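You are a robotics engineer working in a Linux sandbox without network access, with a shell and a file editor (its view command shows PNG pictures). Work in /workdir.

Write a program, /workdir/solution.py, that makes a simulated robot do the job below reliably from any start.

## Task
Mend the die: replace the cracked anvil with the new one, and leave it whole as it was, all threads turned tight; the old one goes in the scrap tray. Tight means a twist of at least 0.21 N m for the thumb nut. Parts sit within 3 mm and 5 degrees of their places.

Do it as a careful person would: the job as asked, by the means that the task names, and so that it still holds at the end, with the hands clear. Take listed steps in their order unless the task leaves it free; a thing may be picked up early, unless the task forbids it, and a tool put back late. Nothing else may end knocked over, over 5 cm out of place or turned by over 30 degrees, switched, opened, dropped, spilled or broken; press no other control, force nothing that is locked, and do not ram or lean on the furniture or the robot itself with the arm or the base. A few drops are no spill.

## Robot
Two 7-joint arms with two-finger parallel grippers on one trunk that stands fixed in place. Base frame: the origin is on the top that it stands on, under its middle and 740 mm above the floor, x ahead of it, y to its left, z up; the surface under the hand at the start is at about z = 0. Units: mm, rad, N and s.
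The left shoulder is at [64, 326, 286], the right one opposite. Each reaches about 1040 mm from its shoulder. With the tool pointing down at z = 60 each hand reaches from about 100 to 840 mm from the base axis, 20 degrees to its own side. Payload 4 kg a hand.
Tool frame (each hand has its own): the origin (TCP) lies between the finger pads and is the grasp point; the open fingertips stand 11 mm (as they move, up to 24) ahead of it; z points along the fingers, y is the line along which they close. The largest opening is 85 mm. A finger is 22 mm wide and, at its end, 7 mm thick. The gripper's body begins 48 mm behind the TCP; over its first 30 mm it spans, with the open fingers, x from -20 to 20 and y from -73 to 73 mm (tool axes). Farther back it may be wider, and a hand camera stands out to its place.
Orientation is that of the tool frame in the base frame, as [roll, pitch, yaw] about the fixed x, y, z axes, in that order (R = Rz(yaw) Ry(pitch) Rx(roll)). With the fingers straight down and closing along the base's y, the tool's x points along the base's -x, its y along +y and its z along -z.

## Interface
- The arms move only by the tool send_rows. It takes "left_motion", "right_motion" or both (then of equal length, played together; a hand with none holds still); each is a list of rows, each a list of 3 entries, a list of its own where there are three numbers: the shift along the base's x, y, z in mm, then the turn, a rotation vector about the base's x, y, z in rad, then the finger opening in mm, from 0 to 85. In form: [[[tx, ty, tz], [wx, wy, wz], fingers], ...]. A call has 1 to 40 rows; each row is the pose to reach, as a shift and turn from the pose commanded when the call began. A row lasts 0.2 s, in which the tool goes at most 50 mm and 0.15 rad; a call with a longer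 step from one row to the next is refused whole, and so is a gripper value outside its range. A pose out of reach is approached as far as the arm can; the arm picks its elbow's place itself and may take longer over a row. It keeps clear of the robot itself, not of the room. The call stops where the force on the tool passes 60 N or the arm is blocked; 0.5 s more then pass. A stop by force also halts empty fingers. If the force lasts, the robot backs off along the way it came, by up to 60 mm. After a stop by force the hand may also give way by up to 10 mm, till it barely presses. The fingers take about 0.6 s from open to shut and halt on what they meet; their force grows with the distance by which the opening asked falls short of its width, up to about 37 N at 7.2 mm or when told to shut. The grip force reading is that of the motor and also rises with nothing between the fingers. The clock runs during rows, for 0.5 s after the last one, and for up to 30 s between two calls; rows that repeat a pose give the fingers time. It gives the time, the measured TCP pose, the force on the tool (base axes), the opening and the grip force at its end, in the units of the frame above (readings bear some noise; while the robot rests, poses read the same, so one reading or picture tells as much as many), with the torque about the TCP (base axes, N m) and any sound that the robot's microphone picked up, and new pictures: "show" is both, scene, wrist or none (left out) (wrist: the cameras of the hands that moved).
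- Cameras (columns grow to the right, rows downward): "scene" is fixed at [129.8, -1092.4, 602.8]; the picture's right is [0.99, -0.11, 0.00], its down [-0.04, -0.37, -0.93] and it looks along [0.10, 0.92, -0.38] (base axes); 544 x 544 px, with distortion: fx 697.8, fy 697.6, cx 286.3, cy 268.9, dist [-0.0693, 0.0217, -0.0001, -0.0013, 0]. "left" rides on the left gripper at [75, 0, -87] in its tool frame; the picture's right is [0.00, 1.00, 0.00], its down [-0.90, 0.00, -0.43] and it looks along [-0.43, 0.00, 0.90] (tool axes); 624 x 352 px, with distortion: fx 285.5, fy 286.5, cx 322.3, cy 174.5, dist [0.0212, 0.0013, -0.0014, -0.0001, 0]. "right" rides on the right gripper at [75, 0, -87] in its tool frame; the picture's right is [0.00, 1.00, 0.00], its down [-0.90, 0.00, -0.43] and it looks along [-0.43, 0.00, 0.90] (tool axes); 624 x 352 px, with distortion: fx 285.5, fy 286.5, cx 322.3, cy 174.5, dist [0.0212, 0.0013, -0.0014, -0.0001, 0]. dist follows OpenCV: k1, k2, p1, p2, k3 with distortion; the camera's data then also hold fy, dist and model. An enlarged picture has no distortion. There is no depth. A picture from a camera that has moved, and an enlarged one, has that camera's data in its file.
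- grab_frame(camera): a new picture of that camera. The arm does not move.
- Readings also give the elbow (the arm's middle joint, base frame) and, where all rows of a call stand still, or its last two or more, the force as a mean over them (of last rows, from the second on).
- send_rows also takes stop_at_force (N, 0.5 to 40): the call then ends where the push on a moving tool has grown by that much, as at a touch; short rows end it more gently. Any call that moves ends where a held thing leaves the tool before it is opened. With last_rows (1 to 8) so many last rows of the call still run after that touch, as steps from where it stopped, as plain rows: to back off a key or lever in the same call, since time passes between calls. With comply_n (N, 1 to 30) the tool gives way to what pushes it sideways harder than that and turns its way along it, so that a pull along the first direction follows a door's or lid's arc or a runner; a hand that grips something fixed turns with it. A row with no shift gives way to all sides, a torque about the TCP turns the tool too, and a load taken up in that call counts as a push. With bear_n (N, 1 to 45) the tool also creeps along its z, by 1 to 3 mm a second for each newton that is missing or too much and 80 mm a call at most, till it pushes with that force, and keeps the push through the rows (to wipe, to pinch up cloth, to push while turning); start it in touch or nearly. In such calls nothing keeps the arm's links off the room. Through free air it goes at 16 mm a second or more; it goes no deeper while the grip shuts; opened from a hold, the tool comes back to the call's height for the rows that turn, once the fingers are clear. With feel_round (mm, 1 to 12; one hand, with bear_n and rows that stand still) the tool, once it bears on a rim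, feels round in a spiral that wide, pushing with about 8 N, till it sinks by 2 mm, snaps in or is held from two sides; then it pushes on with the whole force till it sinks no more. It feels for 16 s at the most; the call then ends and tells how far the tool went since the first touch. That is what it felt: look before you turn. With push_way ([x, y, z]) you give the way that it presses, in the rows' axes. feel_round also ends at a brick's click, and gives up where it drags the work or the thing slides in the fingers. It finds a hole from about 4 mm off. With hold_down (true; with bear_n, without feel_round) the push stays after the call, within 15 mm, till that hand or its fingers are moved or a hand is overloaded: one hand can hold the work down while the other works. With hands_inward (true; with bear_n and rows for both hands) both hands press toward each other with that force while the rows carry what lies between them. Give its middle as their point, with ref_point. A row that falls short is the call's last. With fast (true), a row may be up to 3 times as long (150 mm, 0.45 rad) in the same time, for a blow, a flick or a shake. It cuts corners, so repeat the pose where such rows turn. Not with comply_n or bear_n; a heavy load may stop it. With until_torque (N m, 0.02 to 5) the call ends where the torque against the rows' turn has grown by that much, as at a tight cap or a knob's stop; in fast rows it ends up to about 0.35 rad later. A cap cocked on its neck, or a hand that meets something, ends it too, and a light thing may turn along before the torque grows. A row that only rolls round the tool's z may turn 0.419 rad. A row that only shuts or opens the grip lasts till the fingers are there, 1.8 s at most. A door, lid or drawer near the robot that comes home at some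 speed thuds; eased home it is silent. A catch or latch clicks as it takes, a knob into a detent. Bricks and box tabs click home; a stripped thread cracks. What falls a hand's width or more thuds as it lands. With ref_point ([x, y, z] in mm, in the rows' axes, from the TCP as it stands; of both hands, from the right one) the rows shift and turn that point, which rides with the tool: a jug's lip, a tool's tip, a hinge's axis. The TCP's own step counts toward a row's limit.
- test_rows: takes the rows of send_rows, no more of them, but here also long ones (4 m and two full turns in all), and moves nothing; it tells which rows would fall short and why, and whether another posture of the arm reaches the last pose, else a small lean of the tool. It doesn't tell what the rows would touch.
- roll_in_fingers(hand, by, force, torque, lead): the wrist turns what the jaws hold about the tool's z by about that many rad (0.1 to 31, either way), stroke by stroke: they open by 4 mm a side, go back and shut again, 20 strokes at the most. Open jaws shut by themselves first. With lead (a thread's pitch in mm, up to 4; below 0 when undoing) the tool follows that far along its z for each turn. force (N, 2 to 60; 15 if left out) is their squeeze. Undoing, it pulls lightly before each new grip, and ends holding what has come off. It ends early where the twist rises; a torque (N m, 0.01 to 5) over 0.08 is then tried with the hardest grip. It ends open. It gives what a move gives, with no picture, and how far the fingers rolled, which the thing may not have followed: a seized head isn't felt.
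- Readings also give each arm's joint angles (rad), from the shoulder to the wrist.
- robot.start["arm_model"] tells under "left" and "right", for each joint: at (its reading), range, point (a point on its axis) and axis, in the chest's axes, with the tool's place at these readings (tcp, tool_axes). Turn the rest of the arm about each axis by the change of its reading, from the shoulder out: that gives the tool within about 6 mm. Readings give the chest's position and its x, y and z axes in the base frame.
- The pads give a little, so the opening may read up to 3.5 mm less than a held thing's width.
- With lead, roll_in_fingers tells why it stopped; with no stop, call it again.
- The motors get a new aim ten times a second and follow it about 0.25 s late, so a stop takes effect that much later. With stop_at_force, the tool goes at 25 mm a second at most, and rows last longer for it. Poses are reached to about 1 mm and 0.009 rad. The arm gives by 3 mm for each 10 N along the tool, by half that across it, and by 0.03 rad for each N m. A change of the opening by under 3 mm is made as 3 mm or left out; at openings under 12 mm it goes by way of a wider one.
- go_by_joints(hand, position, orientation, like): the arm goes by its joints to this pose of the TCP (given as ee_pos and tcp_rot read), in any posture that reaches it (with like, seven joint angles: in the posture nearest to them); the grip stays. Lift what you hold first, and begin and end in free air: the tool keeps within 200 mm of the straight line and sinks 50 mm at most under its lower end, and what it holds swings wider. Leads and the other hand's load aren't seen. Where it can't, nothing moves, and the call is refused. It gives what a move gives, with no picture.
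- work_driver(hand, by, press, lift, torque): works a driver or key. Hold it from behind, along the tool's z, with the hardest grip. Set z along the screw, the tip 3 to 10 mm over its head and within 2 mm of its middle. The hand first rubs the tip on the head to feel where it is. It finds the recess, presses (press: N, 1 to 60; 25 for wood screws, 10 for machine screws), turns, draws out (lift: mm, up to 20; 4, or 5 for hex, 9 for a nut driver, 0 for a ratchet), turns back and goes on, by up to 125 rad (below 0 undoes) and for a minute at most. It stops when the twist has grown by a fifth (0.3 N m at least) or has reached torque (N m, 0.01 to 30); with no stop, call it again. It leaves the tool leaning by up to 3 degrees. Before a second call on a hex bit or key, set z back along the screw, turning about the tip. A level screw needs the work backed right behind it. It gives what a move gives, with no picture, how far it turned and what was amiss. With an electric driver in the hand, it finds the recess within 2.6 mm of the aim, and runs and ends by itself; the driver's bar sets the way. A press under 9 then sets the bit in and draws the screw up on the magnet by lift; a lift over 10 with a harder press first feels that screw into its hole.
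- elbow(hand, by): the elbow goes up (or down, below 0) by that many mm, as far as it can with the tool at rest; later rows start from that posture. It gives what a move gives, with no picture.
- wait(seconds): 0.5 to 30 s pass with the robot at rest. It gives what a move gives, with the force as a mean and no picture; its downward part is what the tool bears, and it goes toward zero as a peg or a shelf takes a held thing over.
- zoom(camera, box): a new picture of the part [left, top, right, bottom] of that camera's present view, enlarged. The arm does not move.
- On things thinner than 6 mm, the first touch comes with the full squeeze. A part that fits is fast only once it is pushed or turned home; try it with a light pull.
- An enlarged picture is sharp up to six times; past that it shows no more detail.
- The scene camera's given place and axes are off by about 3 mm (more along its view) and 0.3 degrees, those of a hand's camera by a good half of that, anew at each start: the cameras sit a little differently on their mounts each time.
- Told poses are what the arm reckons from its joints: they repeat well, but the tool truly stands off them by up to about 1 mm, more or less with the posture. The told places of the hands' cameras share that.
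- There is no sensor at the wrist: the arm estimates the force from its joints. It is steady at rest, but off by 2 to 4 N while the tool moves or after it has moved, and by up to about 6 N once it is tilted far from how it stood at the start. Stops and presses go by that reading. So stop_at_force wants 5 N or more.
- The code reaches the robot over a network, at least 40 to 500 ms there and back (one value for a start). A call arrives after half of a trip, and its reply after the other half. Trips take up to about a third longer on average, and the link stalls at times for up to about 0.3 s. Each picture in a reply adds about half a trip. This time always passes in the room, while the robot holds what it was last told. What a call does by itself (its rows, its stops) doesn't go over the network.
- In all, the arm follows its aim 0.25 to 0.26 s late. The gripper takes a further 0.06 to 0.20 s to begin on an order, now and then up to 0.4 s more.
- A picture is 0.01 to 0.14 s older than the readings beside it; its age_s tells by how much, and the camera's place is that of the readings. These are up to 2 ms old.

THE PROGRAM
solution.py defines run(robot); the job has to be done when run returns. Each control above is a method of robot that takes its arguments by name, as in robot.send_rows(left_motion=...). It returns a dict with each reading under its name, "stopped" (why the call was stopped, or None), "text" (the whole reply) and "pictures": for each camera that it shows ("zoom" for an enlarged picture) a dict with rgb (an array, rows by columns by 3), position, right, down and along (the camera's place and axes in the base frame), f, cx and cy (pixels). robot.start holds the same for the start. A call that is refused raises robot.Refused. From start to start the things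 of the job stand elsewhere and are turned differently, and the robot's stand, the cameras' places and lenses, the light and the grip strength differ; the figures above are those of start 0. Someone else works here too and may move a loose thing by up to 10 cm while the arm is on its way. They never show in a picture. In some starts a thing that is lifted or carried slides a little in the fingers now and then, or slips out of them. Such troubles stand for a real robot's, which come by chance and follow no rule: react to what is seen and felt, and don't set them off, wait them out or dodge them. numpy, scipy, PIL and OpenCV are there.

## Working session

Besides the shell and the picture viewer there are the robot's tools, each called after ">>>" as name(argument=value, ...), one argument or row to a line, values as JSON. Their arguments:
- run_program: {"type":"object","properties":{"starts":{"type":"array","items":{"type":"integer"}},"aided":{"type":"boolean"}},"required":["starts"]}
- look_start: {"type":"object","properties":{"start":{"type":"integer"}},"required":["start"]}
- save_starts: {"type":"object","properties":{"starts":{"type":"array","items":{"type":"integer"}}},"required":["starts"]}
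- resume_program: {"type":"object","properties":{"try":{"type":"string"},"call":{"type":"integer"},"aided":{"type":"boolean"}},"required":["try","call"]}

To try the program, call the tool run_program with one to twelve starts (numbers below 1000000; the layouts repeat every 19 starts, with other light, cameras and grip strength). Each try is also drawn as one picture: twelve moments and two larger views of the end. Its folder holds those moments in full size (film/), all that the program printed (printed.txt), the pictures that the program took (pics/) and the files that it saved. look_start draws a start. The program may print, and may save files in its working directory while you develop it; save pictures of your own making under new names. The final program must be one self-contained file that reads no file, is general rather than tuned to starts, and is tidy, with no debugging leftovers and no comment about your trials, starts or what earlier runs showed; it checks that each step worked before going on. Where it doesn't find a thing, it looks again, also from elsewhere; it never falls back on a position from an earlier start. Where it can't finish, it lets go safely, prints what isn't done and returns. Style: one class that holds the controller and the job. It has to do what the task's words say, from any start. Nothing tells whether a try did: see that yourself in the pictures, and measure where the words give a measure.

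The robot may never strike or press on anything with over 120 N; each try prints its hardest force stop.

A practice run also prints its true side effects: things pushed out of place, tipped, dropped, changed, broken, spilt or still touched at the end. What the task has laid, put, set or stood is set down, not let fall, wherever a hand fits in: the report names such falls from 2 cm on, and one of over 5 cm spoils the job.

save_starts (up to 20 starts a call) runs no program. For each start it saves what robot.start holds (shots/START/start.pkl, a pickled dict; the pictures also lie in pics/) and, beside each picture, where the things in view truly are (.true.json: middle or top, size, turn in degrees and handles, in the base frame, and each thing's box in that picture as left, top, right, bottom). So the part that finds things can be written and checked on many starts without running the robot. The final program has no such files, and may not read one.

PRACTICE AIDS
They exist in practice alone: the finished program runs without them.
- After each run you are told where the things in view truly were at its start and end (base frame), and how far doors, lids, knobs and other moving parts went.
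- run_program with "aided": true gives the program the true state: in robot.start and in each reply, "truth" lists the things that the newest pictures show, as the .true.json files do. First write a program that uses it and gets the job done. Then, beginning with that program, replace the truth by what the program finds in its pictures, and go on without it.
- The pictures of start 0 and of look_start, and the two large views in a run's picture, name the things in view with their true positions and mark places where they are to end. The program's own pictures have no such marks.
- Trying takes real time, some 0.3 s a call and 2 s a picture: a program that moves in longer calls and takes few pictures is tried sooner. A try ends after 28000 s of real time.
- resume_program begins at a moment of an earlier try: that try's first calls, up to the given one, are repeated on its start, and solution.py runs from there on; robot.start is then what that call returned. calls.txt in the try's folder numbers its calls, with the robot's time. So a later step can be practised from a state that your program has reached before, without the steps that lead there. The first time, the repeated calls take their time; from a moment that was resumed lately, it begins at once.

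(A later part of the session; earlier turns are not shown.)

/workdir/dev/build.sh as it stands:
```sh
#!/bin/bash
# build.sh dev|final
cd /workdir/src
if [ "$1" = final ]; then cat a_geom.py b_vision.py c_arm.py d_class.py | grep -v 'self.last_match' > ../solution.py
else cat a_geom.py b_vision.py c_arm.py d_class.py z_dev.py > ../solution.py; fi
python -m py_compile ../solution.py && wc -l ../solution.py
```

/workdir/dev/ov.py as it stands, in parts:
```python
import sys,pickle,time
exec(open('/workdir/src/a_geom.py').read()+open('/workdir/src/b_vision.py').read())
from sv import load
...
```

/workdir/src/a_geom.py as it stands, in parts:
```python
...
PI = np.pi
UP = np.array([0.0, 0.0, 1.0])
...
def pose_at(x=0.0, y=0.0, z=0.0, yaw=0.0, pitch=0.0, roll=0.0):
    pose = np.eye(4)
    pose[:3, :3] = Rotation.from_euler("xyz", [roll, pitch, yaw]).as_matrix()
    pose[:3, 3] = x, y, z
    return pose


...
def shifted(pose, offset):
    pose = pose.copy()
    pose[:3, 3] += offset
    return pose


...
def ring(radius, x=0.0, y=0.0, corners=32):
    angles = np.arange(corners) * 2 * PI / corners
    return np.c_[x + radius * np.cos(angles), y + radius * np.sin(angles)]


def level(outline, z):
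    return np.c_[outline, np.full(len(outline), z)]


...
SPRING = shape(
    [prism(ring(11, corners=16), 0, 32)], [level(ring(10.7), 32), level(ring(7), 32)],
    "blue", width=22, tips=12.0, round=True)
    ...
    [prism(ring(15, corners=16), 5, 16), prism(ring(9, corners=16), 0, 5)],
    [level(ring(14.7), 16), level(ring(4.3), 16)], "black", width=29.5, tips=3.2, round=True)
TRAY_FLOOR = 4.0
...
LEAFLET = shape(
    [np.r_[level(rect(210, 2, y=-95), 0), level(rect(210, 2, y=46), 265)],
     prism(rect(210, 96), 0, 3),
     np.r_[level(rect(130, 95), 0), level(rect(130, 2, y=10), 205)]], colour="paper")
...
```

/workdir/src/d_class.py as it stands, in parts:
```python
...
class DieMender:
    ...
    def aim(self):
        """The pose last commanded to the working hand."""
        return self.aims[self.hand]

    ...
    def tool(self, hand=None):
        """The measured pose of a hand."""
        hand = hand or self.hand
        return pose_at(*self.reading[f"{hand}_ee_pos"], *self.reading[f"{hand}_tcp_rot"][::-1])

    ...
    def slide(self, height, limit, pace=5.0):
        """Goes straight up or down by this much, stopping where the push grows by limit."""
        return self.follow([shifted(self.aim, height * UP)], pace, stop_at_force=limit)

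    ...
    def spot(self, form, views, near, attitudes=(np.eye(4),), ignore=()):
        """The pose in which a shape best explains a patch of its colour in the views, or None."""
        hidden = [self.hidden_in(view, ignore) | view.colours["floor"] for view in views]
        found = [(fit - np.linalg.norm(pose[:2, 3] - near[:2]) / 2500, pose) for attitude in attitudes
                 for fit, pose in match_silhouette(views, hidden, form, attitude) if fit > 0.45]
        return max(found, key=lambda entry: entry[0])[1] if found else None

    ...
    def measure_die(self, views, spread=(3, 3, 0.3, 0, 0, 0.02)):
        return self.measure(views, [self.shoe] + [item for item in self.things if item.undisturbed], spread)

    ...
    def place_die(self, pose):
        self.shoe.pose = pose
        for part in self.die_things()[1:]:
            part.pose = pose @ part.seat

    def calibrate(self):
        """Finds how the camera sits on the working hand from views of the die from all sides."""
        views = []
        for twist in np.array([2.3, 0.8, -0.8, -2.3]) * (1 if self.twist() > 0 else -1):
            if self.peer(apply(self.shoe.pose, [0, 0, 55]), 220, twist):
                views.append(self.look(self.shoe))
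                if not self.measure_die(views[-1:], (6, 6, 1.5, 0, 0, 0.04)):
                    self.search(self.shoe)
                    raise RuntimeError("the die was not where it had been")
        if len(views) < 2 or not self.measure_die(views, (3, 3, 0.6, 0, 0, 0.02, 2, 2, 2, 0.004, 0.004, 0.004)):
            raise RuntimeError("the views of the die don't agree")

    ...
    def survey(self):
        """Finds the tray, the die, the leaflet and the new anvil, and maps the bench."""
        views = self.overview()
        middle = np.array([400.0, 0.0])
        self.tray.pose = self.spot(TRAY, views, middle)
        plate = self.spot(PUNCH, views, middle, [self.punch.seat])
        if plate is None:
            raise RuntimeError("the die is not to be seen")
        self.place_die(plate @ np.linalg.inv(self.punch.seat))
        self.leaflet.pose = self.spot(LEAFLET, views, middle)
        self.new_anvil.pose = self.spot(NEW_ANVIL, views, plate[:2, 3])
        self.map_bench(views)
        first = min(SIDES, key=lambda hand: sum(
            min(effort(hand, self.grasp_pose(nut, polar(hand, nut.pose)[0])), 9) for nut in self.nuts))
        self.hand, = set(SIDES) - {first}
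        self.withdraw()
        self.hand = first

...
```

```bash
cd /workdir && sed -n 391,760p src/d_class.py; cat src/z_dev.py
```

```text
        for offset, distance, twist in ((0, 380, -0.8), (0, 380, 0.8), (0, 520, -1.6), (0, 520, 1.6)):
            if self.peer(np.r_[near[:2], 0], distance, twist):
                views.append(self.look())
            if len(views) < 2:
                continue
            pose = self.spot(item.shape, views, near, ignore=self.die_things() if item is self.shoe else [item])
            if pose is not None:
                if item is self.shoe:
                    self.place_die(pose)
                item.pose = pose
                return
        raise RuntimeError(f"the {item.name} is not to be found")

    def examine(self, item, tool):
        """Checks from close by, with the hand turned as in this pose, that a thing is in its place."""
        _, _, twist, lean = polar(self.hand, tool)
        top = apply(item.pose, [0, 0, item.shape.height])
        if not self.peer(top, 175 if item.shape.round else 190, twist, lean):
            raise RuntimeError(f"no way to look at the {item.name}")
        before = item.pose
        if item.on_die:
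            matched = self.measure_die([self.look(self.shoe)])
        else:
            matched = self.measure([self.look(item)], [item], (5, 5, 0.3, 0, 0, 0 if item.shape.round else 0.1))
        if not matched:
            self.search(self.shoe if item.on_die else item)
        return matched and apart(before, item.pose) < 15

    # ------------------------------------------------------------ choosing poses

    @staticmethod
    def grasp_pose(part, yaw, lean=0.0):
        """The tool pose that has the ends of the pads on the sides of the part."""
        height = part.shape.tips + 11 * abs(np.sin(lean)) + 8 * np.cos(lean)
        pads = pose_at(*apply(part.pose, [0, 0, height]), yaw, lean, PI)
        return pads @ pose_at(z=8 - fingertips(part.shape.width))

    def cheapest(self, options, cloud, relief):
        """Of (cost, tool pose) pairs, the cheapest that the arm reaches and that is clear."""
        for cost, tool in sorted((option for option in options if option[0] < np.inf), key=lambda o: o[0]):
            if self.headroom(tool, cloud, relief) > -1:
                return cost, tool
        return np.inf, None

    def over_seat(self, part, hand, grip):
        """The best tool pose, and its cost, for putting a part that is held thus on its seat."""
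        turns = np.arange(16) * PI / 8 if part.shape.round else (0, PI)
        options = []
        for turn in turns:
            tool = self.shoe.pose @ part.seat @ pose_at(yaw=turn) @ np.linalg.inv(grip)
            flipped = turn > 0 and part in (self.stripper, self.punch)
            lifted = shifted(tool, (self.guided_length(part) + 15) * UP)
            options.append((max(effort(hand, tool), effort(hand, lifted)) + 4 * flipped, tool))
        return self.cheapest(options, hand_shape(round(part.shape.width) + 16).cloud,
                             self.relief(8, self.die_things() + [part]))

    def over_tray(self, part, hand, grip):
        """The best tool pose, and its cost, for setting a part that is held thus down in the tray."""
        options = []
        for turn, lean, along in itertools.product(np.arange(16) * PI / 8, np.arange(-6, 7) * 0.15, (0, -15, 15)):
            tool = pose_at(yaw=yaw_of(self.tray.pose) + turn, pitch=lean, roll=PI)
            corners = apply(tool @ grip, part.shape.corners)
            place = self.tray.pose[:3, 3] + along * np.array([np.cos(yaw_of(tool)), np.sin(yaw_of(tool)), 0])
            tool[:3, 3] = place - (tool @ grip)[:3, 3]
            tool[2, 3] = TRAY_FLOOR - corners[:, 2].min()
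            options.append((max(effort(hand, tool), effort(hand, shifted(tool, 45 * UP))) + abs(along) / 20, tool))
        cloud = np.r_[hand_shape(part.shape.width + 12).cloud, apply(grip, part.shape.cloud)]
        return self.cheapest(options, cloud, self.relief(8, [part]))

    def guided_length(self, part):
        """How far the part slides along the pillars, or into the pocket, on its way to its seat."""
        if part in (self.old_anvil, self.new_anvil):
            return POCKET_RIM - part.seat[2, 3]
        return STUD_TOP - part.seat[2, 3] - (16 if part is self.punch else 0)

    def choose_grasp(self, part, onward):
        """The hand and tool pose to take a part with, and whether it can go on to its end that way."""
        relief = self.relief(8, self.die_things() if part.on_die else [part])
        cloud = hand_shape(round(part.shape.width) + 16).cloud
        yaws = yaw_of(part.pose) + (np.arange(12) * PI / 6 if part.shape.round else np.array([0, PI]))
        leans = [0] if part.on_die else np.arange(-5, 6) * 0.15
        lift = self.guided_length(part) + 15 if part.on_die else 45
        options = []
        for hand, yaw, lean in itertools.product(SIDES, yaws, leans):
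            tool = self.grasp_pose(part, yaw, lean)
            cost = max(effort(hand, tool), effort(hand, shifted(tool, lift * UP))) + 2.5 * (hand != self.hand)
            if cost < np.inf and self.headroom(tool, cloud, relief) > -1:
                options.append((cost + 0.05 * abs(polar(hand, tool)[2] - self.twist()), hand, tool, lean))
        if not options:
            raise RuntimeError(f"no hand can get at the {part.name}")
        options.sort(key=lambda option: option[0])
        best = options[0][0] + 6, *options[0][1:3], False
        for cost, hand, tool, lean in options:
            if lean == 0 and cost < best[0]:
                further = onward(part, hand, np.linalg.inv(tool) @ part.pose)[0] if onward else 0
                best = min(best, (cost + further / 2, hand, tool, True), key=lambda choice: choice[0])
        return best[1:]

    def free_spots(self, part, goal):
        """Tool poses that set the held part on bare bench, within the goal's reach, best first."""
        bare = self.free & (self.relief(0) == 0)
        if self.new_anvil is not part and self.new_anvil.pose is not None:
            bare &= np.linalg.norm(MAP_PLACES - self.new_anvil.pose[:2, 3], axis=-1) > 55
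        bare = cv2.medianBlur(bare.view(np.uint8), 3)
        room = cv2.distanceTransform(bare, cv2.DIST_L2, 5) * CELL
        half_x, half_y, _ = part.shape.corners.max(0)
        places = MAP_PLACES[::3, ::3].reshape(-1, 2)
        fitter = min(SIDES, key=lambda hand: abs(polar(hand, goal)[1] - 450)) if goal is not None else self.hand
        strain = sum(np.maximum(0, np.abs(np.linalg.norm(places - SHOULDERS[hand][:2], axis=1) - 470) - 140)
                     for hand in {self.hand, fitter})
        cost = np.linalg.norm(places - self.shoe.pose[:2, 3], axis=1) + 3 * strain
        options = []
        for turn in np.arange(-3, 5) * PI / 4:
            yaw = yaw_of(part.pose) + turn
            spine = np.outer(np.linspace(-1, 1, 5) * (half_x - half_y), [np.cos(yaw), np.sin(yaw)])
            fits = sample(room, cells(places[:, None] + spine)).min(1) > half_y + 30
            options += [(price + 20 * abs(turn), x, y, yaw) for price, (x, y) in zip(cost[fits], places[fits])]
        cloud, relief = hand_shape(round(part.shape.width) + 16).cloud, self.relief(16)
        for _, x, y, yaw in sorted(options)[:4000]:
            pose = pose_at(x, y, 0, yaw)
            tool = pose @ np.linalg.inv(self.grip)
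            if (max(effort(self.hand, tool), effort(self.hand, shifted(tool, 45 * UP))) < np.inf
                    and abs(polar(self.hand, tool)[2]) < 2.4 and self.headroom(tool, cloud, relief) > -4):
                yield pose

    # ------------------------------------------------------------ handling parts

    def close_on(self, part):
        self.set_fingers(0)
        if abs(self.gap + 1 - part.shape.width) > 4:
            raise RuntimeError(f"the fingers did not close on the {part.name}")

    def reach_for(self, part, tool):
        """Brings the open fingers down around a part."""
        self.go_over(tool, 30, part.shape.width + 16)
        if self.follow([tool], 5, stop_at_force=10) and self.tool()[2, 3] > tool[2, 3] + 3:
            raise RuntimeError(f"the fingers met something on the way down to the {part.name}")

    def pick(self, part, onward=None):
        """Takes a part off the bench or the die; tells if the grip suits what is to follow."""
        if part.pose is None:
            self.search(part)
        hand, tool, direct = self.choose_grasp(part, onward)
        self.use(hand)
        grip = np.linalg.inv(tool) @ part.pose
        self.openings[hand] = part.shape.width + 16
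        if not self.examine(part, tool):
            raise RuntimeError(f"the {part.name} was not where it had been")
        threaded = part.on_die and part.shape is NUT
        if threaded:
            self.unscrew(part)
        else:
            self.reach_for(part, part.pose @ np.linalg.inv(grip))
            self.close_on(part)
            grip[[0, 2], 3] = (np.linalg.inv(self.tool()) @ part.pose)[[0, 2], 3]
        lift = self.guided_length(part) + 6 if part.on_die else 15
        self.held, self.grip = part, grip
        part.on_die = part.undisturbed = False
        if self.slide(lift, 30):
            raise RuntimeError(f"the {part.name} sticks")
        return direct

    def let_go(self, extra=16):
        part, self.held = self.held, None
        self.set_fingers(part.shape.width + extra)
        self.slide(30, 15)
        return part

    def set_down(self, tool):
        """Lowers the held part until it stands, which should be near this tool pose."""
        self.follow([shifted(tool, 7 * UP)], 5, stop_at_force=8)
        for _ in range(3):
            touched = self.slide(tool[2, 3] - 5 - self.aim[2, 3], 6, pace=2)
            if self.tool()[2, 3] < tool[2, 3] + 3:
                break
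        if not touched or self.tool()[2, 3] > tool[2, 3] + 3:
            raise RuntimeError(f"the {self.held.name} did not touch down where expected")

    def put_aside(self, goal=None):
        """Stands the held part on a bare spot of the bench."""
        part = self.held
        for _ in range(4):
            pose = next(self.free_spots(part, goal), None)
            if pose is None:
                break
            if not self.travel(shifted(pose @ np.linalg.inv(self.grip), 50 * UP)):
                self.free &= np.linalg.norm(MAP_PLACES - pose[:2, 3], axis=-1) > 30
                continue
            self.map_bench([self.look()])
            if not sample(self.free, cells(apply(pose, part.shape.cloud))).all():
                continue
            self.measure_grip()
            self.set_down(pose @ np.linalg.inv(self.grip))
            self.let_go()
            part.pose = pose
            self.examine(part, self.aim)
            return
        raise RuntimeError(f"no free spot for the {part.name}")

    def fetch(self, part, onward, goal):
        """Gets a part into a hand that can take it to its goal, by way of the bench if need be."""
        for _ in range(3):
            if self.held is None:
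                direct = self.pick(part, onward)
            else:
                direct = onward(part, self.hand, self.grip)[1] is not None
            if direct:
                return
            self.put_aside(goal)
        raise RuntimeError(f"the {part.name} can't be brought within reach")

    def grip_nut(self, nut, twist, height=0.0):
        """Brings the open fingers down around a nut that stands this high over its seat."""
        tool = shifted(self.grasp_pose(nut, polar(self.hand, nut.pose)[0] + twist), height * UP)
        self.reach_for(nut, tool)

    def unscrew(self, nut):
        """Turns a nut off its stud, stroke by stroke, and ends holding it."""
        self.grip_nut(nut, -STROKE_LIMIT)
        turned = 0.0
        for _ in range(12):
            self.close_on(nut)
            turned += self.roll_to(STROKE_LIMIT, THREAD_PITCH)
            if turned > 2 * PI * (THREAD_LENGTH / THREAD_PITCH + 0.4):
                before = self.tool()[2, 3]
                self.slide(4, 12, pace=1)
                if self.tool()[2, 3] > before + 2.5:
                    return
                self.follow([shifted(self.aim, (before - self.aim[2, 3]) * UP)], 2)
            self.set_fingers(40)
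            self.roll_to(-STROKE_LIMIT)
        raise RuntimeError(f"the {nut.name} does not come off")

    def sits(self, part, height=0.0):
        """Looks whether a part sits this high over its seat, and notes where exactly it is."""
        _, _, twist, lean = polar(self.hand, self.aim)
        wanted = shifted(self.shoe.pose @ part.seat, height * UP)
        part.pose = wanted
        if not self.peer(apply(wanted, [0, 0, part.shape.height]), 180, twist, lean):
            return False
        spread = (0.5, 0.5, 3, 0, 0, 0 if part.shape.round else 0.01)
        return self.measure([self.look(part)], [part], spread) and abs(part.pose[2, 3] - wanted[2, 3]) < 2

    def insert(self, part):
        """Lowers the held part into the pocket or over the pillars, as far as it goes without turning."""
        rest = THREAD_LENGTH if part.shape is NUT else 0.0
        entry = self.guided_length(part)
        tool = self.over_seat(part, self.hand, self.grip)[1]
        aside = 55 if part in (self.stripper, self.punch) else 0
        mouth = apply(self.shoe.pose @ part.seat, [0, 0, entry])
        if not (self.peer(mouth, 205, *polar(self.hand, tool)[2:], aside) and self.measure_die([self.look(self.shoe)])):
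            self.search(self.shoe)
            raise RuntimeError("the die was not where it had been")
        width = 0.9 if part is self.new_anvil else 1.8
        for offset in np.r_[[[0, 0]], ring(width, corners=6), ring(2 * width, corners=8)]:
            self.go_over(self.over_seat(part, self.hand, self.grip)[1], entry + 14)
            self.measure_grip()
            tool = shifted(self.over_seat(part, self.hand, self.grip)[1], np.r_[offset, 0])
            self.creep_to(shifted(tool, (entry + 2) * UP))
            self.slide(-7, 6, pace=1.5)
            for _ in range(3):
                above = self.tool()[2, 3] - tool[2, 3]
                if above > entry - 2.5:
                    break
                if above > rest + 8:
                    self.slide(rest + 6 - above, 14, pace=4)
                    above = self.tool()[2, 3] - tool[2, 3]
                self.slide(rest - 5 - above, 8, pace=2)
                if self.tool()[2, 3] - tool[2, 3] < rest + 2:
                    return
            self.slide(entry + 6 - (self.tool()[2, 3] - tool[2, 3]), 25)
        raise RuntimeError(f"the {part.name} does not go onto its seat")

    # ------------------------------------------------------------ the steps of the job

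    def take_off(self, part):
        if part.on_die or part.pose is None and self.held is None:
            self.pick(part)
        if self.held:
            self.put_aside()

    def scrap(self, part):
        if self.tray.pose is None:
            self.search(self.tray)
        self.fetch(part, self.over_tray, self.tray.pose)
        for _ in range(3):
            tool = self.over_tray(part, self.hand, self.grip)[1]
            before = self.tray.pose
            if tool is None or not self.peer(before[:3, 3], 290, *polar(self.hand, tool)[2:]):
                raise RuntimeError("the scrap tray is out of reach")
            self.tray.pose = self.spot(TRAY, [self.look()], before[:3, 3], ignore=[self.tray])
            if self.tray.pose is None:
                self.tray.pose = before
                self.search(self.tray)
            elif apart(before, self.tray.pose) < 15:
                break
        self.go_over(self.over_tray(part, self.hand, self.grip)[1], 45)
        self.measure_grip()
        self.set_down(self.over_tray(part, self.hand, self.grip)[1])
        self.let_go(12)
        if not self.peer(self.tray.pose[:3, 3], 260, *polar(self.hand, self.aim)[2:]):
            raise RuntimeError("no way to look into the scrap tray")
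        pose = self.spot(OLD_ANVIL, [self.look()], self.tray.pose[:3, 3], [pose_at(z=TRAY_FLOOR)], [self.tray, part])
        if pose is None or apart(pose, self.tray.pose) > 50:
            part.last_seen, part.pose = part.pose[:3, 3], None
            raise RuntimeError("the cracked anvil is not to be seen in the tray")
        part.pose = pose

    def put_on(self, part):
        self.fetch(part, self.over_seat, self.shoe.pose)
        self.insert(part)
        self.let_go()
        part.on_die = True
        if not self.sits(part, THREAD_LENGTH if part.shape is NUT else 0):
            raise RuntimeError(f"the {part.name} does not sit on its seat")

    def tighten(self, nut):
        """Runs a nut down its stud and turns it tight."""
        height = nut.pose[2, 3] - (self.shoe.pose @ nut.seat)[2, 3]
        nut.pose = self.shoe.pose @ nut.seat
        self.grip_nut(nut, STROKE_LIMIT, height)
        for _ in range(int(height / THREAD_PITCH * PI / STROKE_LIMIT)):
            self.close_on(nut)
            self.roll_to(-STROKE_LIMIT, THREAD_PITCH)
            self.set_fingers(40)
            self.roll_to(STROKE_LIMIT)
        for _ in range(3):
            stopped = self.command("roll_in_fingers", hand=self.hand, by=8, force=30, lead=THREAD_PITCH, torque=0.45)
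            if stopped and "torque asked" in stopped:
                break
        else:
            raise RuntimeError(f"the {nut.name} does not get tight")
        self.set_fingers(45)
        self.slide(30, 15)
        if not self.sits(nut):
            raise RuntimeError(f"the {nut.name} is not down on the plate")

    def persist(self, step, *parts):
        for _ in range(5):
            try:
                return step(*parts)
            except (RuntimeError, self.robot.Refused) as trouble:
                print(f"Setback: {trouble}.")
                if not self.held:
                    self.set_fingers(min(85, self.gap + 16))
                self.slide(30, 25)
        raise RuntimeError("too many setbacks")

    def mend(self):
        self.survey()
        self.persist(self.calibrate)
        for part in reversed(self.stack):
            self.persist(self.take_off, part)
        self.persist(self.scrap, self.old_anvil)
        for part in (self.new_anvil, *self.stack):
            self.persist(self.put_on, part)
            if part.shape is NUT:
                self.persist(self.tighten, part)
        self.withdraw()


def run(robot):
    DieMender(robot).mend()


# ======================= DEV ONLY
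import traceback, pickle, time, builtins
LOG = open("log.txt", "w")
def log(*a):
    LOG.write(" ".join(np.array2string(np.round(x, 2), separator=",", max_line_width=300, suppress_small=True).replace(" ", "") if isinstance(x, np.ndarray) else (f"{x:.2f}" if isinstance(x, float) else str(x)) for x in a) + "\n"); LOG.flush()
def brief(p):
    return None if p is None else np.r_[p[:3, 3], np.degrees([yaw_of(p), pitch_of(p)])]
class Spy:
    def __init__(s, robot):
        s.r = robot; s.start = robot.start; s.Refused = robot.Refused; s.n = 0; s.truth = None; s.t = 0
    def __getattr__(s, name):
        def call(**k):
            s.n += 1
            try: r = getattr(s.r, name)(**k)
            except s.Refused as e:
                log("   REFUSED", name, e); raise
            if r.get("truth"): s.truth = r["truth"]
            s.t = r.get("time_s", s.t)
            if name == "test_rows" and "fall short" in r["text"]: log("   #", s.n, "test_rows:", r["text"][:260].replace("\n", " "))
            return r
        return call
class Dev(DieMender):
    pics = 0
    def command(self, control, ends_at=None, **k):
        try:
            return super().command(control, ends_at, **k)
        finally:
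            r, h = self.reading, self.hand
            extra = [l[:200] for l in r["text"].split("\n") if not l.startswith(("left", "right", "chest", "time_s"))]
            n = len(k.get(h + "_motion", []))
            log("   #", self.robot.n, f"t{r['time_s']:.0f}", h[0], control[:4], n, k.get("stop_at_force", ""), brief(self.tool()), "err", between(self.aim, self.tool())[:3], "F", np.array(r[h + "_ft_force"]), "T", r[h + "_ft_torque"][2], "g", self.gap, "q3,7", np.array(r[h + "_joint angles"])[[2, 6]], *extra)
    def look(self, item=None):
        v = super().look(item); Dev.pics += 1; v.id = Dev.pics
        pickle.dump(dict(rgb=v.rgb, camera=v.camera, f=v.f, centre=v.centre, tool=self.tool(), gap=self.gap, held=self.held and self.held.name, truth=self.robot.truth, poses={t.name: t.pose for t in self.things}, on_die=[t.name for t in self.things if t.on_die]), open(f"v{v.id:03d}.pkl", "wb"))
        return v
    def true_of(self, item):
        key = {"die": "die shoe", "new anvil": "anvil", "leaflet": "die leaflet"}.get(item.name, item.name.rstrip(" 12").replace("spring", "die spring"))
        c = [t for t in self.robot.truth or [] if t["name"] == key]
        if item.pose is not None: c.sort(key=lambda t: np.hypot(*(np.array(t["centre"][:2]) - item.pose[:2, 3])))
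        return [(*map(int, t["centre"][:2]), int(t["foot_top_z"][0]), int(t["yaw"]), t["tilt"]) for t in c[:1]]
    def measure(self, views, items, spread, axes=np.eye(3)):
        t0 = time.process_time(); ok = super().measure(views, items, spread, axes); m, st = self.last_match
        log("  MEAS", [v.id for v in views], items[0].name, ok, float(m), "d", st[:3], np.degrees(st[3:6]), *(("mount", st[6:9], np.degrees(st[9:])) if st[6:].any() else ()), "->", brief(items[0].pose), "true", self.true_of(items[0]), f"{time.process_time()-t0:.1f}s")
        v = views[-1]; im = v.rgb.copy(); im[v.fingers] //= 2
        for it in items:
            for u, w in project(v, apply(it.pose, it.shape.rim_points)):
                if 0 <= u < im.shape[1] - 1 and 0 <= w < im.shape[0] - 1: cv2.circle(im, (int(round(u * 8)), int(round(w * 8))), 8, (255, 0, 255) if ok else (0, 255, 255), -1, shift=3)
        cv2.putText(im, f"{v.id} {items[0].name} {m:.2f}", (4, 14), 0, 0.5, (255, 255, 255))
        cv2.imwrite(f"m{v.id:03d}.jpg", im[..., ::-1])
        return ok
    def measure_grip(self):
        super().measure_grip(); log("  GRIP", self.grip[:3, 3], np.degrees(pitch_of(self.grip)))
    def spot(self, form, views, *a, **k):
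        p = super().spot(form, views, *a, **k); log("  SPOT", [v.id for v in views], form.colour, brief(p), None if p is None else float(np.degrees(tilt_of(p)))); return p
    def persist(self, step, *parts):
        log("STEP", step.__name__, *[p.name for p in parts], "#", self.robot.n)
        return super().persist(step, *parts)
def print(*a):
    log("PRINT", *a); builtins.print(*a)
def run(robot):
    spy = Spy(robot)
    try: Dev(spy).mend()
    except Exception: print(traceback.format_exc()[-700:])
    builtins.print("end", spy.t, spy.n)
```

View /workdir/start0/pics/000_scene.png

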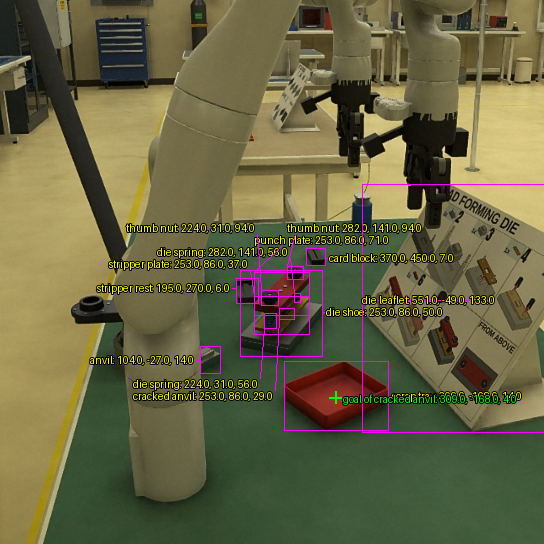

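```bash
cd /workdir && ls runs; ls runs/013_start1 | head -80 | tr '\n' ' '; grep -E "STEP|MEAS|GRIP|PRINT|SPOT" runs/013_start1/log.txt | cut -c1-220; cat dev/lib.py; cat dev/ms.py
```

```text
002_start1
003_start1
004_start1
005_start1
006_start1
007_start1
008_start1
009_start0
009_start13
009_start2
010_start20
010_start22
010_start23
010_start24
010_start25
010_start26
010_start27
010_start28
011_start29
011_start30
011_start31
011_start33
011_start34
011_start35
011_start36
011_start37
012_start1
013_start1
calls.txt film film.png log.txt m005.jpg m006.jpg m007.jpg m008.jpg m009.jpg m011.jpg m012.jpg m013.jpg m015.jpg m016.jpg m017.jpg m019.jpg m020.jpg m021.jpg m023.jpg m025.jpg m027.jpg m029.jpg m031.jpg pics printed.txt solution.py v001.pkl v002.pkl v003.pkl v004.pkl v005.pkl v006.pkl v007.pkl v008.pkl v009.pkl v010.pkl v011.pkl v012.pkl v013.pkl v014.pkl v015.pkl v016.pkl v017.pkl v018.pkl v019.pkl v020.pkl v021.pkl v022.pkl v023.pkl v024.pkl v025.pkl v026.pkl v027.pkl v028.pkl v029.pkl v030.pkl v031.pkl   SPOT [1, 2, 3, 4] red [557.97,152.97,0.,90.,-0.] 0.00
  SPOT [1, 2, 3, 4] red [539.96,-40.86,56.,66.92,-0.] 0.00
  SPOT [1, 2, 3, 4] paper [210.2,-14.82,0.,-73.77,-0.] 0.00
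  SPOT [1, 2, 3, 4] steel [528.41,-180.15,0.,170.93,-0.] 0.00
STEP calibrate # 14
  MEAS [5] die True 0.96 d [0.86,1.46,-1.93] [0.,0.,0.27] -> [540.82,-39.4,-1.93,67.19,-0.] true [(540, -41, 0, 67, 0)] 0.0s
  MEAS [6] die True 0.91 d [-1.52,0.96,0.15] [0.,0.,0.09] -> [539.3,-38.44,-1.78,67.29,-0.] true [(540, -41, 0, 67, 0)] 0.0s
  MEAS [7] die True 0.95 d [-0.83,-1.59,-0.09] [0.,0.,-0.15] -> [538.47,-40.02,-1.87,67.13,-0.] true [(540, -41, 0, 67, 0)] 0.0s
  MEAS [8] die True 0.89 d [1.59,-1.,0.35] [0.,0.,0.19] -> [540.06,-41.03,-1.52,67.32,-0.] true [(540, -41, 0, 67, 0)] 0.0s
  MEAS [5, 6, 7, 8] die True 0.92 d [-0.35,1.27,-0.02] [0.,0.,-0.04] mount [0.82,-1.34,-0.46] [-0.23,0.08,-0.01] -> [539.71,-39.75,-1.54,67.28,-0.] true [(540, -41, 0, 67, 0)] 0.1s
STEP take_off thumb nut 2 # 26
  MEAS [9] die True 0.93 d [0.01,0.16,-0.03] [0.,0.,0.05] -> [539.72,-39.6,-1.57,67.33,-0.] true [(540, -41, 0, 67, 0)] 0.0s
  MEAS [11] thumb nut 2 True 0.88 d [-0.3,0.36,-0.49] [0.,0.93,0.] -> [452.06,7.48,50.23,168.72,-0.59] true [(453, 7, 51, -139, 0)] 0.0s
  GRIP [-0.04,0.36,26.07] 0.80
  MEAS [12] thumb nut 2 True 0.88 d [0.13,-0.08,-0.1] [0.,0.,0.] -> [452.13,7.92,-0.1,168.7,-0.] true [(453, 7, 0, -139, 0)] 0.0s
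STEP take_off thumb nut 1 # 75
  MEAS [13] die True 0.93 d [-0.37,-0.26,-0.26] [0.,0.,-0.01] -> [539.36,-39.86,-1.83,67.32,-0.] true [(540, -41, 0, 67, 0)] 0.0s
  MEAS [15] thumb nut 1 True 0.94 d [0.09,0.11,-0.] [0.,0.59,0.] -> [620.02,-111.37,49.35,160.69,-0.56] true [(620, -112, 51, -151, 0)] 0.0s
  GRIP [0.25,0.11,26.55] 0.51
  MEAS [16] thumb nut 1 True 0.80 d [-0.51,0.87,-0.09] [0.,0.,0.] -> [619.49,-111.13,-0.09,160.78,-0.] true [(620, -112, 0, -151, 0)] 0.1s
STEP take_off punch plate # 124
  MEAS [17] die True 0.94 d [0.,0.2,0.12] [0.,0.,-0.04] -> [539.36,-39.66,-1.71,67.28,-0.] true [(540, -41, 0, 67, 0)] 0.0s
  MEAS [19] punch plate True 1.00 d [-0.09,0.13,-0.02] [0.,-0.02,0.] -> [379.73,-28.01,50.1,112.3,0.13] true [(380, -29, 51, 112, 0)] 0.0s
  GRIP [-0.09,0.13,33.4] -0.02
  MEAS [20] punch plate True 1.00 d [-1.13,-0.17,-0.68] [0.,0.,-0.22] -> [378.87,-28.17,-0.68,112.16,-0.] true [(380, -29, 0, 112, 0)] 0.0s
STEP take_off spring 2 # 143
  MEAS [21] die True 0.97 d [0.31,0.01,0.1] [0.,0.,-0.] -> [539.67,-39.65,-1.61,67.28,-0.] true [(540, -41, 0, 67, 0)] 0.0s
  MEAS [23] spring 2 True 0.80 d [-3.06,0.44,2.32] [0.,-2.24,0.] -> [461.05,65.45,47.29,67.61,1.92] true [(465, 68, 51, 67, 0)] 0.1s
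  GRIP [-4.79,0.44,37.91] -1.94
PRINT Setback: the spring 2 did not touch down where expected.
  MEAS [25] spring 2 True 0.80 d [-0.02,-0.35,1.03] [0.,-0.57,0.] -> [463.73,68.74,49.1,67.99,0.44] true [(467, 70, 53, 68, 2)] 0.1s
  GRIP [-5.13,0.09,38.92] -2.44
PRINT Setback: the spring 2 did not touch down where expected.
  MEAS [27] spring 2 True 0.77 d [-0.29,-0.15,-0.01] [0.,-0.35,0.] -> [464.16,68.55,49.78,68.39,0.36] true [(468, 70, 54, 69, 2)] 0.1s
  GRIP [-5.61,-0.06,38.9] -2.74
PRINT Setback: the spring 2 did not touch down where expected.
  MEAS [29] spring 2 True 0.80 d [0.04,-0.15,-0.22] [0.,-0.12,0.] -> [463.86,68.63,49.78,68.4,-0.04] true [(468, 70, 54, 69, 3)] 0.1s
  GRIP [-5.64,-0.22,38.67] -2.85
PRINT Setback: the spring 2 did not touch down where expected.
  MEAS [31] spring 2 True 0.88 d [0.09,0.55,0.05] [0.,-0.13,0.] -> [464.32,67.81,49.83,68.4,0.08] true [(468, 70, 54, 70, 2)] 0.0s
  GRIP [-5.62,0.33,38.71] -2.96
PRINT Setback: the spring 2 did not touch down where expected.
PRINT Traceback (most recent call last):
import sys,glob,pickle,time,re
src=''.join(open(f'/workdir/src/{f}.py').read() for f in('a_geom','b_vision','c_arm','d_class'))
exec(src)
def rundir(g): return sorted(glob.glob(f'/workdir/runs/{g}'))[-1]
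def lv(g,i):
    v=SimpleNamespace(**pickle.load(open(f'{rundir(g)}/v{i:03d}.pkl','rb'))); v.fine=v.rgb.astype(np.float32); v.colours=colour_masks(v.rgb); v.id=i
    v.fingers=grown(silhouette(v,hand_shape(round(v.gap)).solids[:4],v.tool),1.8*pixels_per_mm(v,v.tool[:3,3])); v.covered=v.fingers; return v
def sheet(ims,cols,out='/tmp/a.png'):
    ims=list(ims); H=max(i.shape[0] for i in ims); W=max(i.shape[1] for i in ims)
    ims=[cv2.copyMakeBorder(i,0,H-i.shape[0],0,W-i.shape[1],0) for i in ims]
    while len(ims)%cols: ims.append(ims[0]*0)
    cv2.imwrite(out,np.vstack([np.hstack(ims[k:k+cols]) for k in range(0,len(ims),cols)])[...,::-1])
# ms.py RUNGLOB cols ids... -> /tmp/a.png (overlay jpg if there, else raw view)
import sys,glob,pickle,os,cv2,numpy as np
run=sorted(glob.glob(f'/workdir/runs/{sys.argv[1]}'))[-1]; cols=int(sys.argv[2]); ids=[]
for a in sys.argv[3:]:
    ids+=range(int(a.split('-')[0]),int(a.split('-')[-1])+1)
ims=[]
for i in ids:
    if os.path.exists(f'{run}/m{i:03d}.jpg'): im=cv2.imread(f'{run}/m{i:03d}.jpg')
    elif os.path.exists(f'{run}/v{i:03d}.pkl'): im=pickle.load(open(f'{run}/v{i:03d}.pkl','rb'))['rgb'][...,::-1].copy(); cv2.putText(im,str(i),(4,14),0,.5,(255,255,255))
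    else: continue
    im=cv2.copyMakeBorder(im[:352,:624],0,max(0,352-im.shape[0]),0,max(0,624-im.shape[1]),0)
    ims.append(im if cols<=3 else cv2.resize(im,None,fx=3/cols,fy=3/cols,interpolation=cv2.INTER_AREA))
while len(ims)%cols: ims.append(ims[0]*0)
cv2.imwrite('/tmp/a.png',np.vstack([np.hstack(ims[k:k+cols]) for k in range(0,len(ims),cols)]))
```

```bash
cd /workdir && python dev/ms.py 013_start1 2 11 12 19 20 21 23
```

```text
(no output)
```

View /tmp/a.png

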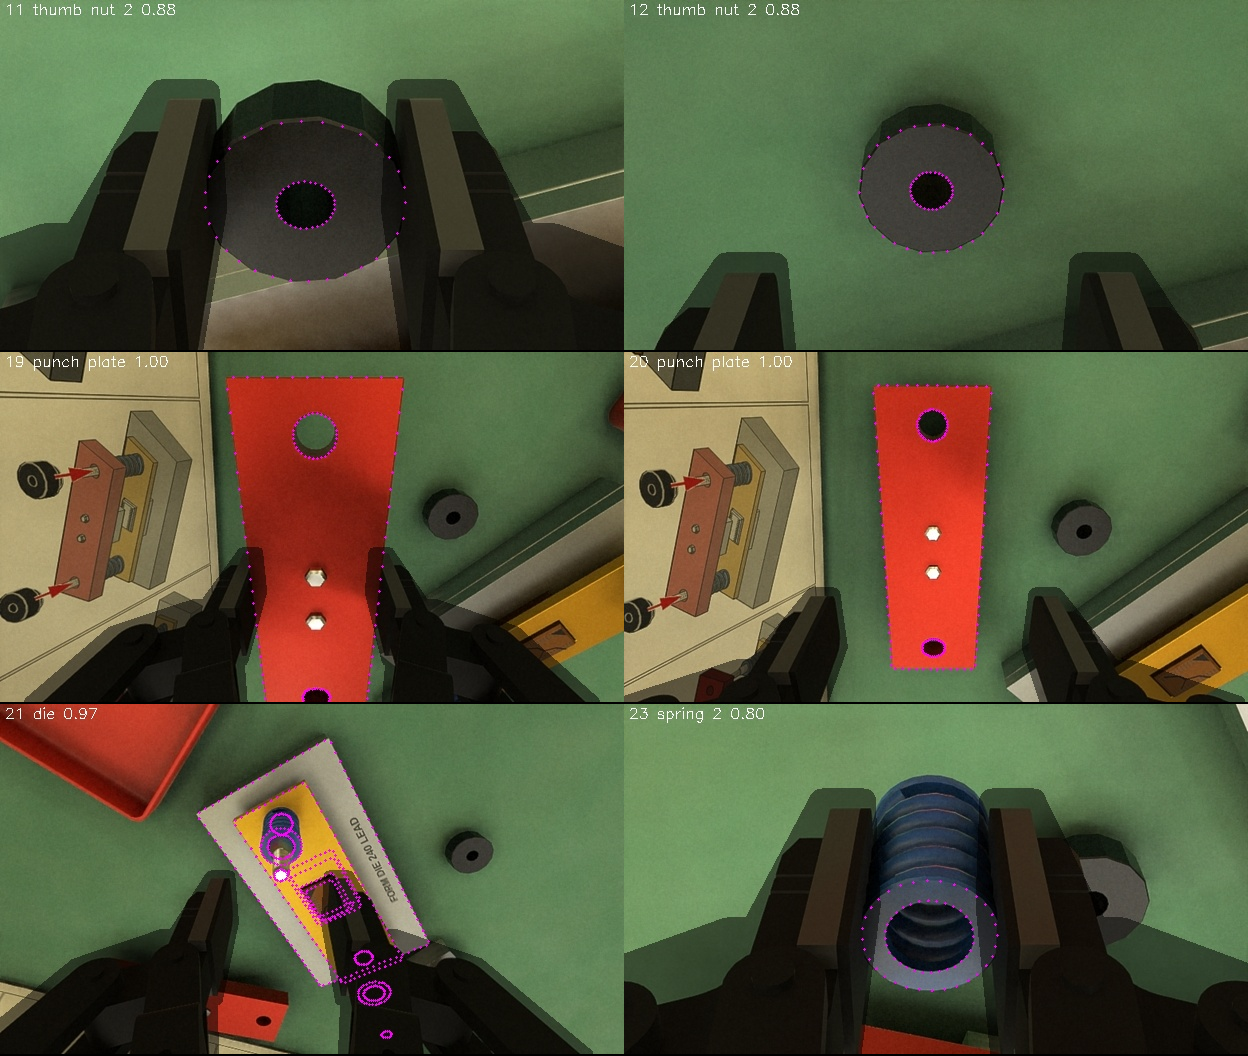

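```bash
cd /workdir && python - <<'E'
import re
def sub(f,a,b):
    s=open(f).read(); assert s.count(a)==1,(f,a,s.count(a)); open(f,'w').write(s.replace(a,b))
g='src/a_geom.py'; d='src/d_class.py'
sub(g,"[level(ring(10.7), 32), level(ring(7), 32)],","[level(ring(10.6), 32), level(ring(6.8), 32), level(ring(11), 0)],")
sub(g,"[level(ring(14.7), 16), level(ring(4.3), 16)], \"black\"","[level(ring(14.55), 16), level(ring(4.3), 16)], \"black\"")
sub(d,"""        if len(views) < 2 or not self.measure_die(views, (3, 3, 0.6, 0, 0, 0.02, 2, 2, 2, 0.004, 0.004, 0.004)):""",
"""        self.place_die(shifted(self.shoe.pose, -self.shoe.pose[2, 3] * UP))
        if len(views) < 2 or not self.measure_die(views, (3, 3, 0, 0, 0, 0.02, 2, 2, 2, 0.004, 0.004, 0.004)):""")
sub(d,"""        self.leaflet.pose = self.spot(LEAFLET, views, middle)
""","""        self.leaflet.pose = self.spot(LEAFLET, views, middle)
        if self.leaflet.pose is not None and (np.linalg.inv(self.leaflet.pose) @ plate)[1, 3] > 0:
            self.leaflet.pose = self.leaflet.pose @ pose_at(yaw=PI)
""")
sub(d,"touched = self.slide(tool[2, 3] - 5 - self.aim[2, 3], 6, pace=2)","touched = self.slide(tool[2, 3] - 10 - self.aim[2, 3], 6, pace=2)")
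E
dev/build.sh dev
```

```text
1260 ../solution.py
```

>>> run_program(
  starts=[1],
  aided=true,
)

```text
start 1: the program ran to its end; ended at 457 s after 241 calls; force stops 0; side effects: none; picture: runs/014_start1/film.png
truly, at the start (base frame, mm): die shoe middle [540.0, -41.0, 50.0], turned 67.0 degrees; anvil middle [527.0, -180.0, 14.0], turned -8.0 degrees; stripper plate middle [540.0, -41.0, 37.0], turned 67.0 degrees; die spring middle [516.0, -98.0, 56.0], turned 67.0 degrees; die spring middle [564.0, 17.0, 56.0], turned 67.0 degrees; punch plate middle [540.0, -41.0, 71.0], turned 67.0 degrees; thumb nut middle [516.0, -98.0, 94.0], turned 67.0 degrees; thumb nut middle [564.0, 17.0, 94.0], turned 67.0 degrees; cracked anvil middle [540.0, -41.0, 29.0], turned 67.0 degrees; scrap tray inside top [558.0, 151.0, 4.0], turned 91.0 degrees; scrap tray middle [558.0, 151.0, 14.0], turned 91.0 degrees; die leaflet middle [209.0, -13.0, 133.0], turned 106.0 degrees; stripper rest middle [505.0, -270.0, 6.0], turned 90.0 degrees
truly, at the end (base frame, mm): die shoe middle [540.0, -41.0, 50.0], turned 67.0 degrees; anvil middle [527.0, -180.0, 14.0], turned -8.0 degrees; stripper plate middle [640.0, -85.0, 17.0], turned 62.0 degrees; die spring middle [416.0, -112.0, 16.0], turned 68.0 degrees; die spring middle [428.0, -53.0, 16.0], turned 69.0 degrees; punch plate middle [392.0, 55.0, 15.0], turned 67.0 degrees; thumb nut middle [626.0, -106.0, 9.0], turned -148.0 degrees; thumb nut middle [452.0, 7.0, 8.0], turned -129.0 degrees; cracked anvil middle [553.0, 146.0, 18.0], turned 45.0 degrees; scrap tray inside top [558.0, 151.0, 4.0], turned 91.0 degrees; scrap tray middle [558.0, 151.0, 14.0], turned 91.0 degrees; die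 leaflet middle [209.0, -13.0, 133.0], turned 106.0 degrees
Setback: the stripper plate slipped out of the fingers.
Setback: the stripper plate was not where it had been.
Setback: no hand can get at the new anvil.
Setback: no hand can get at the new anvil.
Setback: no hand can get at the new anvil.
Setback: no hand can get at the new anvil.
Setback: no hand can get at the new anvil.
Traceback (most recent call last):
  File "solution.py", line 1258, in run
    try: Dev(spy).mend()
         ~~~~~~~~~~~~~^^
  File "solution.py", line 1187, in mend
    self.persist(self.put_on, part)
    ~~~~~~~~~~~~^^^^^^^^^^^^^^^^^^^
  File "solution.py", line 1253, in persist
    return super().persist(step, *parts)
           ~~~~~~~~~~~~~~~^^^^^^^^^^^^^^
  File "solution.py", line 1178, in persist
    raise RuntimeError("too many setbacks")
RuntimeError: too many setbacks

end 456.8 241
```

```bash
cd /workdir && sed -n '/STEP take_off spring 2/,$p' runs/014_start1/log.txt | grep -E "STEP|MEAS|GRIP|PRINT|SPOT" | cut -c1-200 | head -40; sed -n '/STEP take_off stripper/,/STEP scrap/p' runs/014_start1/log.txt | grep "#" | cut -c1-190
```

```text
STEP take_off spring 2 # 143
  MEAS [21] die True 0.96 d [-0.29,-0.55,-0.04] [0.,0.,-0.02] -> [539.56,-39.72,-0.17,67.25,-0.] true [(540, -41, 0, 67, 0)] 0.0s
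  MEAS [23] spring 2 True 0.95 d [0.35,0.06,-0.47] [0.,0.13,0.] -> [428.12,-52.33,50.7,67.41,0.03] true [(429, -53, 51, 69, 0)] 0.0s
  GRIP [0.01,0.06,35.3] 0.11
  MEAS [24] spring 2 True 1.00 d [-0.22,-0.04,0.02] [0.,0.,0.] -> [427.78,-52.04,0.02,67.41,-0.] true [(428, -53, 0, 69, 0)] 0.0s
STEP take_off spring 1 # 162
  MEAS [25] die True 0.95 d [0.43,0.18,-0.08] [0.,0.,0.05] -> [539.99,-39.54,-0.24,67.3,-0.] true [(540, -41, 0, 67, 0)] 0.0s
  MEAS [27] spring 1 True 0.95 d [-0.16,0.14,-0.53] [0.,0.06,0.] -> [415.84,-112.,50.18,67.41,-0.09] true [(416, -112, 50, 67, 0)] 0.0s
  GRIP [-0.39,0.14,35.12] 0.05
  MEAS [28] spring 1 True 0.97 d [-0.3,0.22,0.03] [0.,0.,0.] -> [415.7,-111.78,0.03,67.41,-0.] true [(416, -112, 0, 68, 0)] 0.0s
STEP take_off stripper plate # 181
  MEAS [29] die True 0.99 d [-0.09,-0.32,0.01] [0.,0.,-0.09] -> [539.9,-39.85,-0.23,67.22,-0.] true [(540, -41, 0, 67, 0)] 0.0s
PRINT Setback: the stripper plate slipped out of the fingers.
  SPOT [30, 31] yellow [638.61,-84.59,0.,61.43,-0.] 0.00
  MEAS [32] stripper plate False 0.45 d [-0.73,0.82,0.04] [0.,0.,-1.11] -> [638.61,-84.59,0.,61.43,-0.] true [(640, -85, 0, 62, 10)] 0.5s
  SPOT [33, 34] yellow [636.58,-83.7,0.,58.57,-0.] 0.00
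PRINT Setback: the stripper plate was not where it had been.
STEP scrap cracked anvil # 210
  MEAS [35] die True 0.98 d [0.09,0.29,-0.06] [0.,0.,0.04] -> [540.,-39.56,-0.29,67.26,-0.] true [(540, -41, 0, 67, 0)] 0.0s
  SPOT [36] red [556.28,152.13,0.,-89.2,-0.] 0.00
  MEAS [37] cracked anvil True 0.65 d [1.79,-0.26,-3.19] [0.,2.38,0.] -> [557.32,153.82,56.76,45.78,-10.98] true [(555, 150, 50, 46, 9)] 0.0s
  GRIP [3.37,-0.26,30.38] 2.38
  SPOT [38] brown [548.67,144.01,4.,44.96,-0.] 0.00
STEP put_on new anvil # 231
PRINT Setback: no hand can get at the new anvil.
PRINT Setback: no hand can get at the new anvil.
PRINT Setback: no hand can get at the new anvil.
PRINT Setback: no hand can get at the new anvil.
PRINT Setback: no hand can get at the new anvil.
PRINT Traceback (most recent call last):
STEP take_off stripper plate # 181
   # 183 t376 r send 8  [542.6,-32.7,124.6,67.49,0.23] err [-0.01,0.57,0.35] F [2.3,0.3,-0.5] T 0.12 g 66.00 q3,7 [-0.69,0.24]
   # 186 t378 r send 4  [540.3,-39.8,85.7,67.38,0.23] err [0.4,0.05,0.41] F [-0.5,-1.3,0.4] T 0.21 g 66.00 q3,7 [-0.66,0.21]
   # 187 t380 r send 7 10 [540.2,-40.1,55.3,67.38,0.29] err [0.3,-0.25,0.01] F [-0.6,-0.1,0.6] T 0.26 g 66.00 q3,7 [-0.64,0.2]
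   # 188 t381 r send 1  [540.2,-39.8,55.5,67.32,0.23] err [0.3,0.05,0.21] F [1.2,-0.1,0.4] T 0.22 g 50.00 q3,7 [-0.64,0.2]
   # 189 t385 r send 15 30 [540.,-39.8,128.4,67.38,0.29] err [0.1,0.05,0.11] F [2.1,-0.7,-3.7] T -0.11 g 50.00 q3,7 [-0.68,0.25]
   # 191 t387 r send 10  [588.3,-91.6,131.5,67.44,-0.11] err [0.,0.,0.] F [0.7,-0.4,1.1] T -0.04 g 10.40 q3,7 [-0.67,0.4] stopped in row 5 (right hand): the held thing left the tool; the com
   # 192 t388 r send 1  [588.1,-91.9,131.9,67.38,-0.] err [-0.2,-0.3,0.4] F [0.,-1.2,0.5] T -0.06 g 26.80 q3,7 [-0.67,0.4]
   # 193 t390 r send 7 25 [588.3,-91.7,162.1,67.38,-0.] err [0.,-0.1,0.6] F [-0.3,-2.3,-1.3] T -0.07 g 26.80 q3,7 [-0.68,0.42]
   # 195 t394 r send 17  [670.6,-124.2,255.8,-21.6,0.29] err [0.06,-0.1,-0.19] F [2.1,-0.1,-0.1] T -0.02 g 26.80 q3,7 [-0.32,-0.79]
   # 198 t398 r send 17  [617.9,-8.4,256.4,70.02,0.23] err [-0.36,-0.13,0.41] F [1.2,0.,-0.1] T -0.05 g 26.80 q3,7 [-0.56,0.54]
   # 201 t401 r send 8  [642.1,-78.9,90.5,61.42,0.06] err [0.25,-0.27,0.] F [3.6,-0.8,0.8] T 0.07 g 66.00 q3,7 [-0.53,0.4]
   # 204 t407 r send 20  [700.1,-148.2,256.2,-45.89,0.11] err [-0.29,-0.14,0.21] F [2.3,-0.3,1.3] T -0.13 g 66.00 q3,7 [-0.2,-1.12]
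   # 207 t413 r send 24  [635.8,3.5,255.3,91.62,0.23] err [-0.12,-0.44,-0.69] F [1.1,1.,-2.4] T 0.16 g 66.00 q3,7 [-0.41,0.99]
   # 209 t414 r send 1  [635.6,3.5,256.2,91.5,0.23] err [-0.32,-0.44,0.21] F [1.7,1.4,-1.5] T 0.12 g 82.00 q3,7 [-0.41,0.99]
   # 210 t416 r send 7 25 [635.2,3.7,285.8,91.62,0.11] err [-0.72,-0.24,-0.19] F [0.7,-0.8,0.8] T -0.14 g 82.00 q3,7 [-0.39,1.05]
STEP scrap cracked anvil # 210
```

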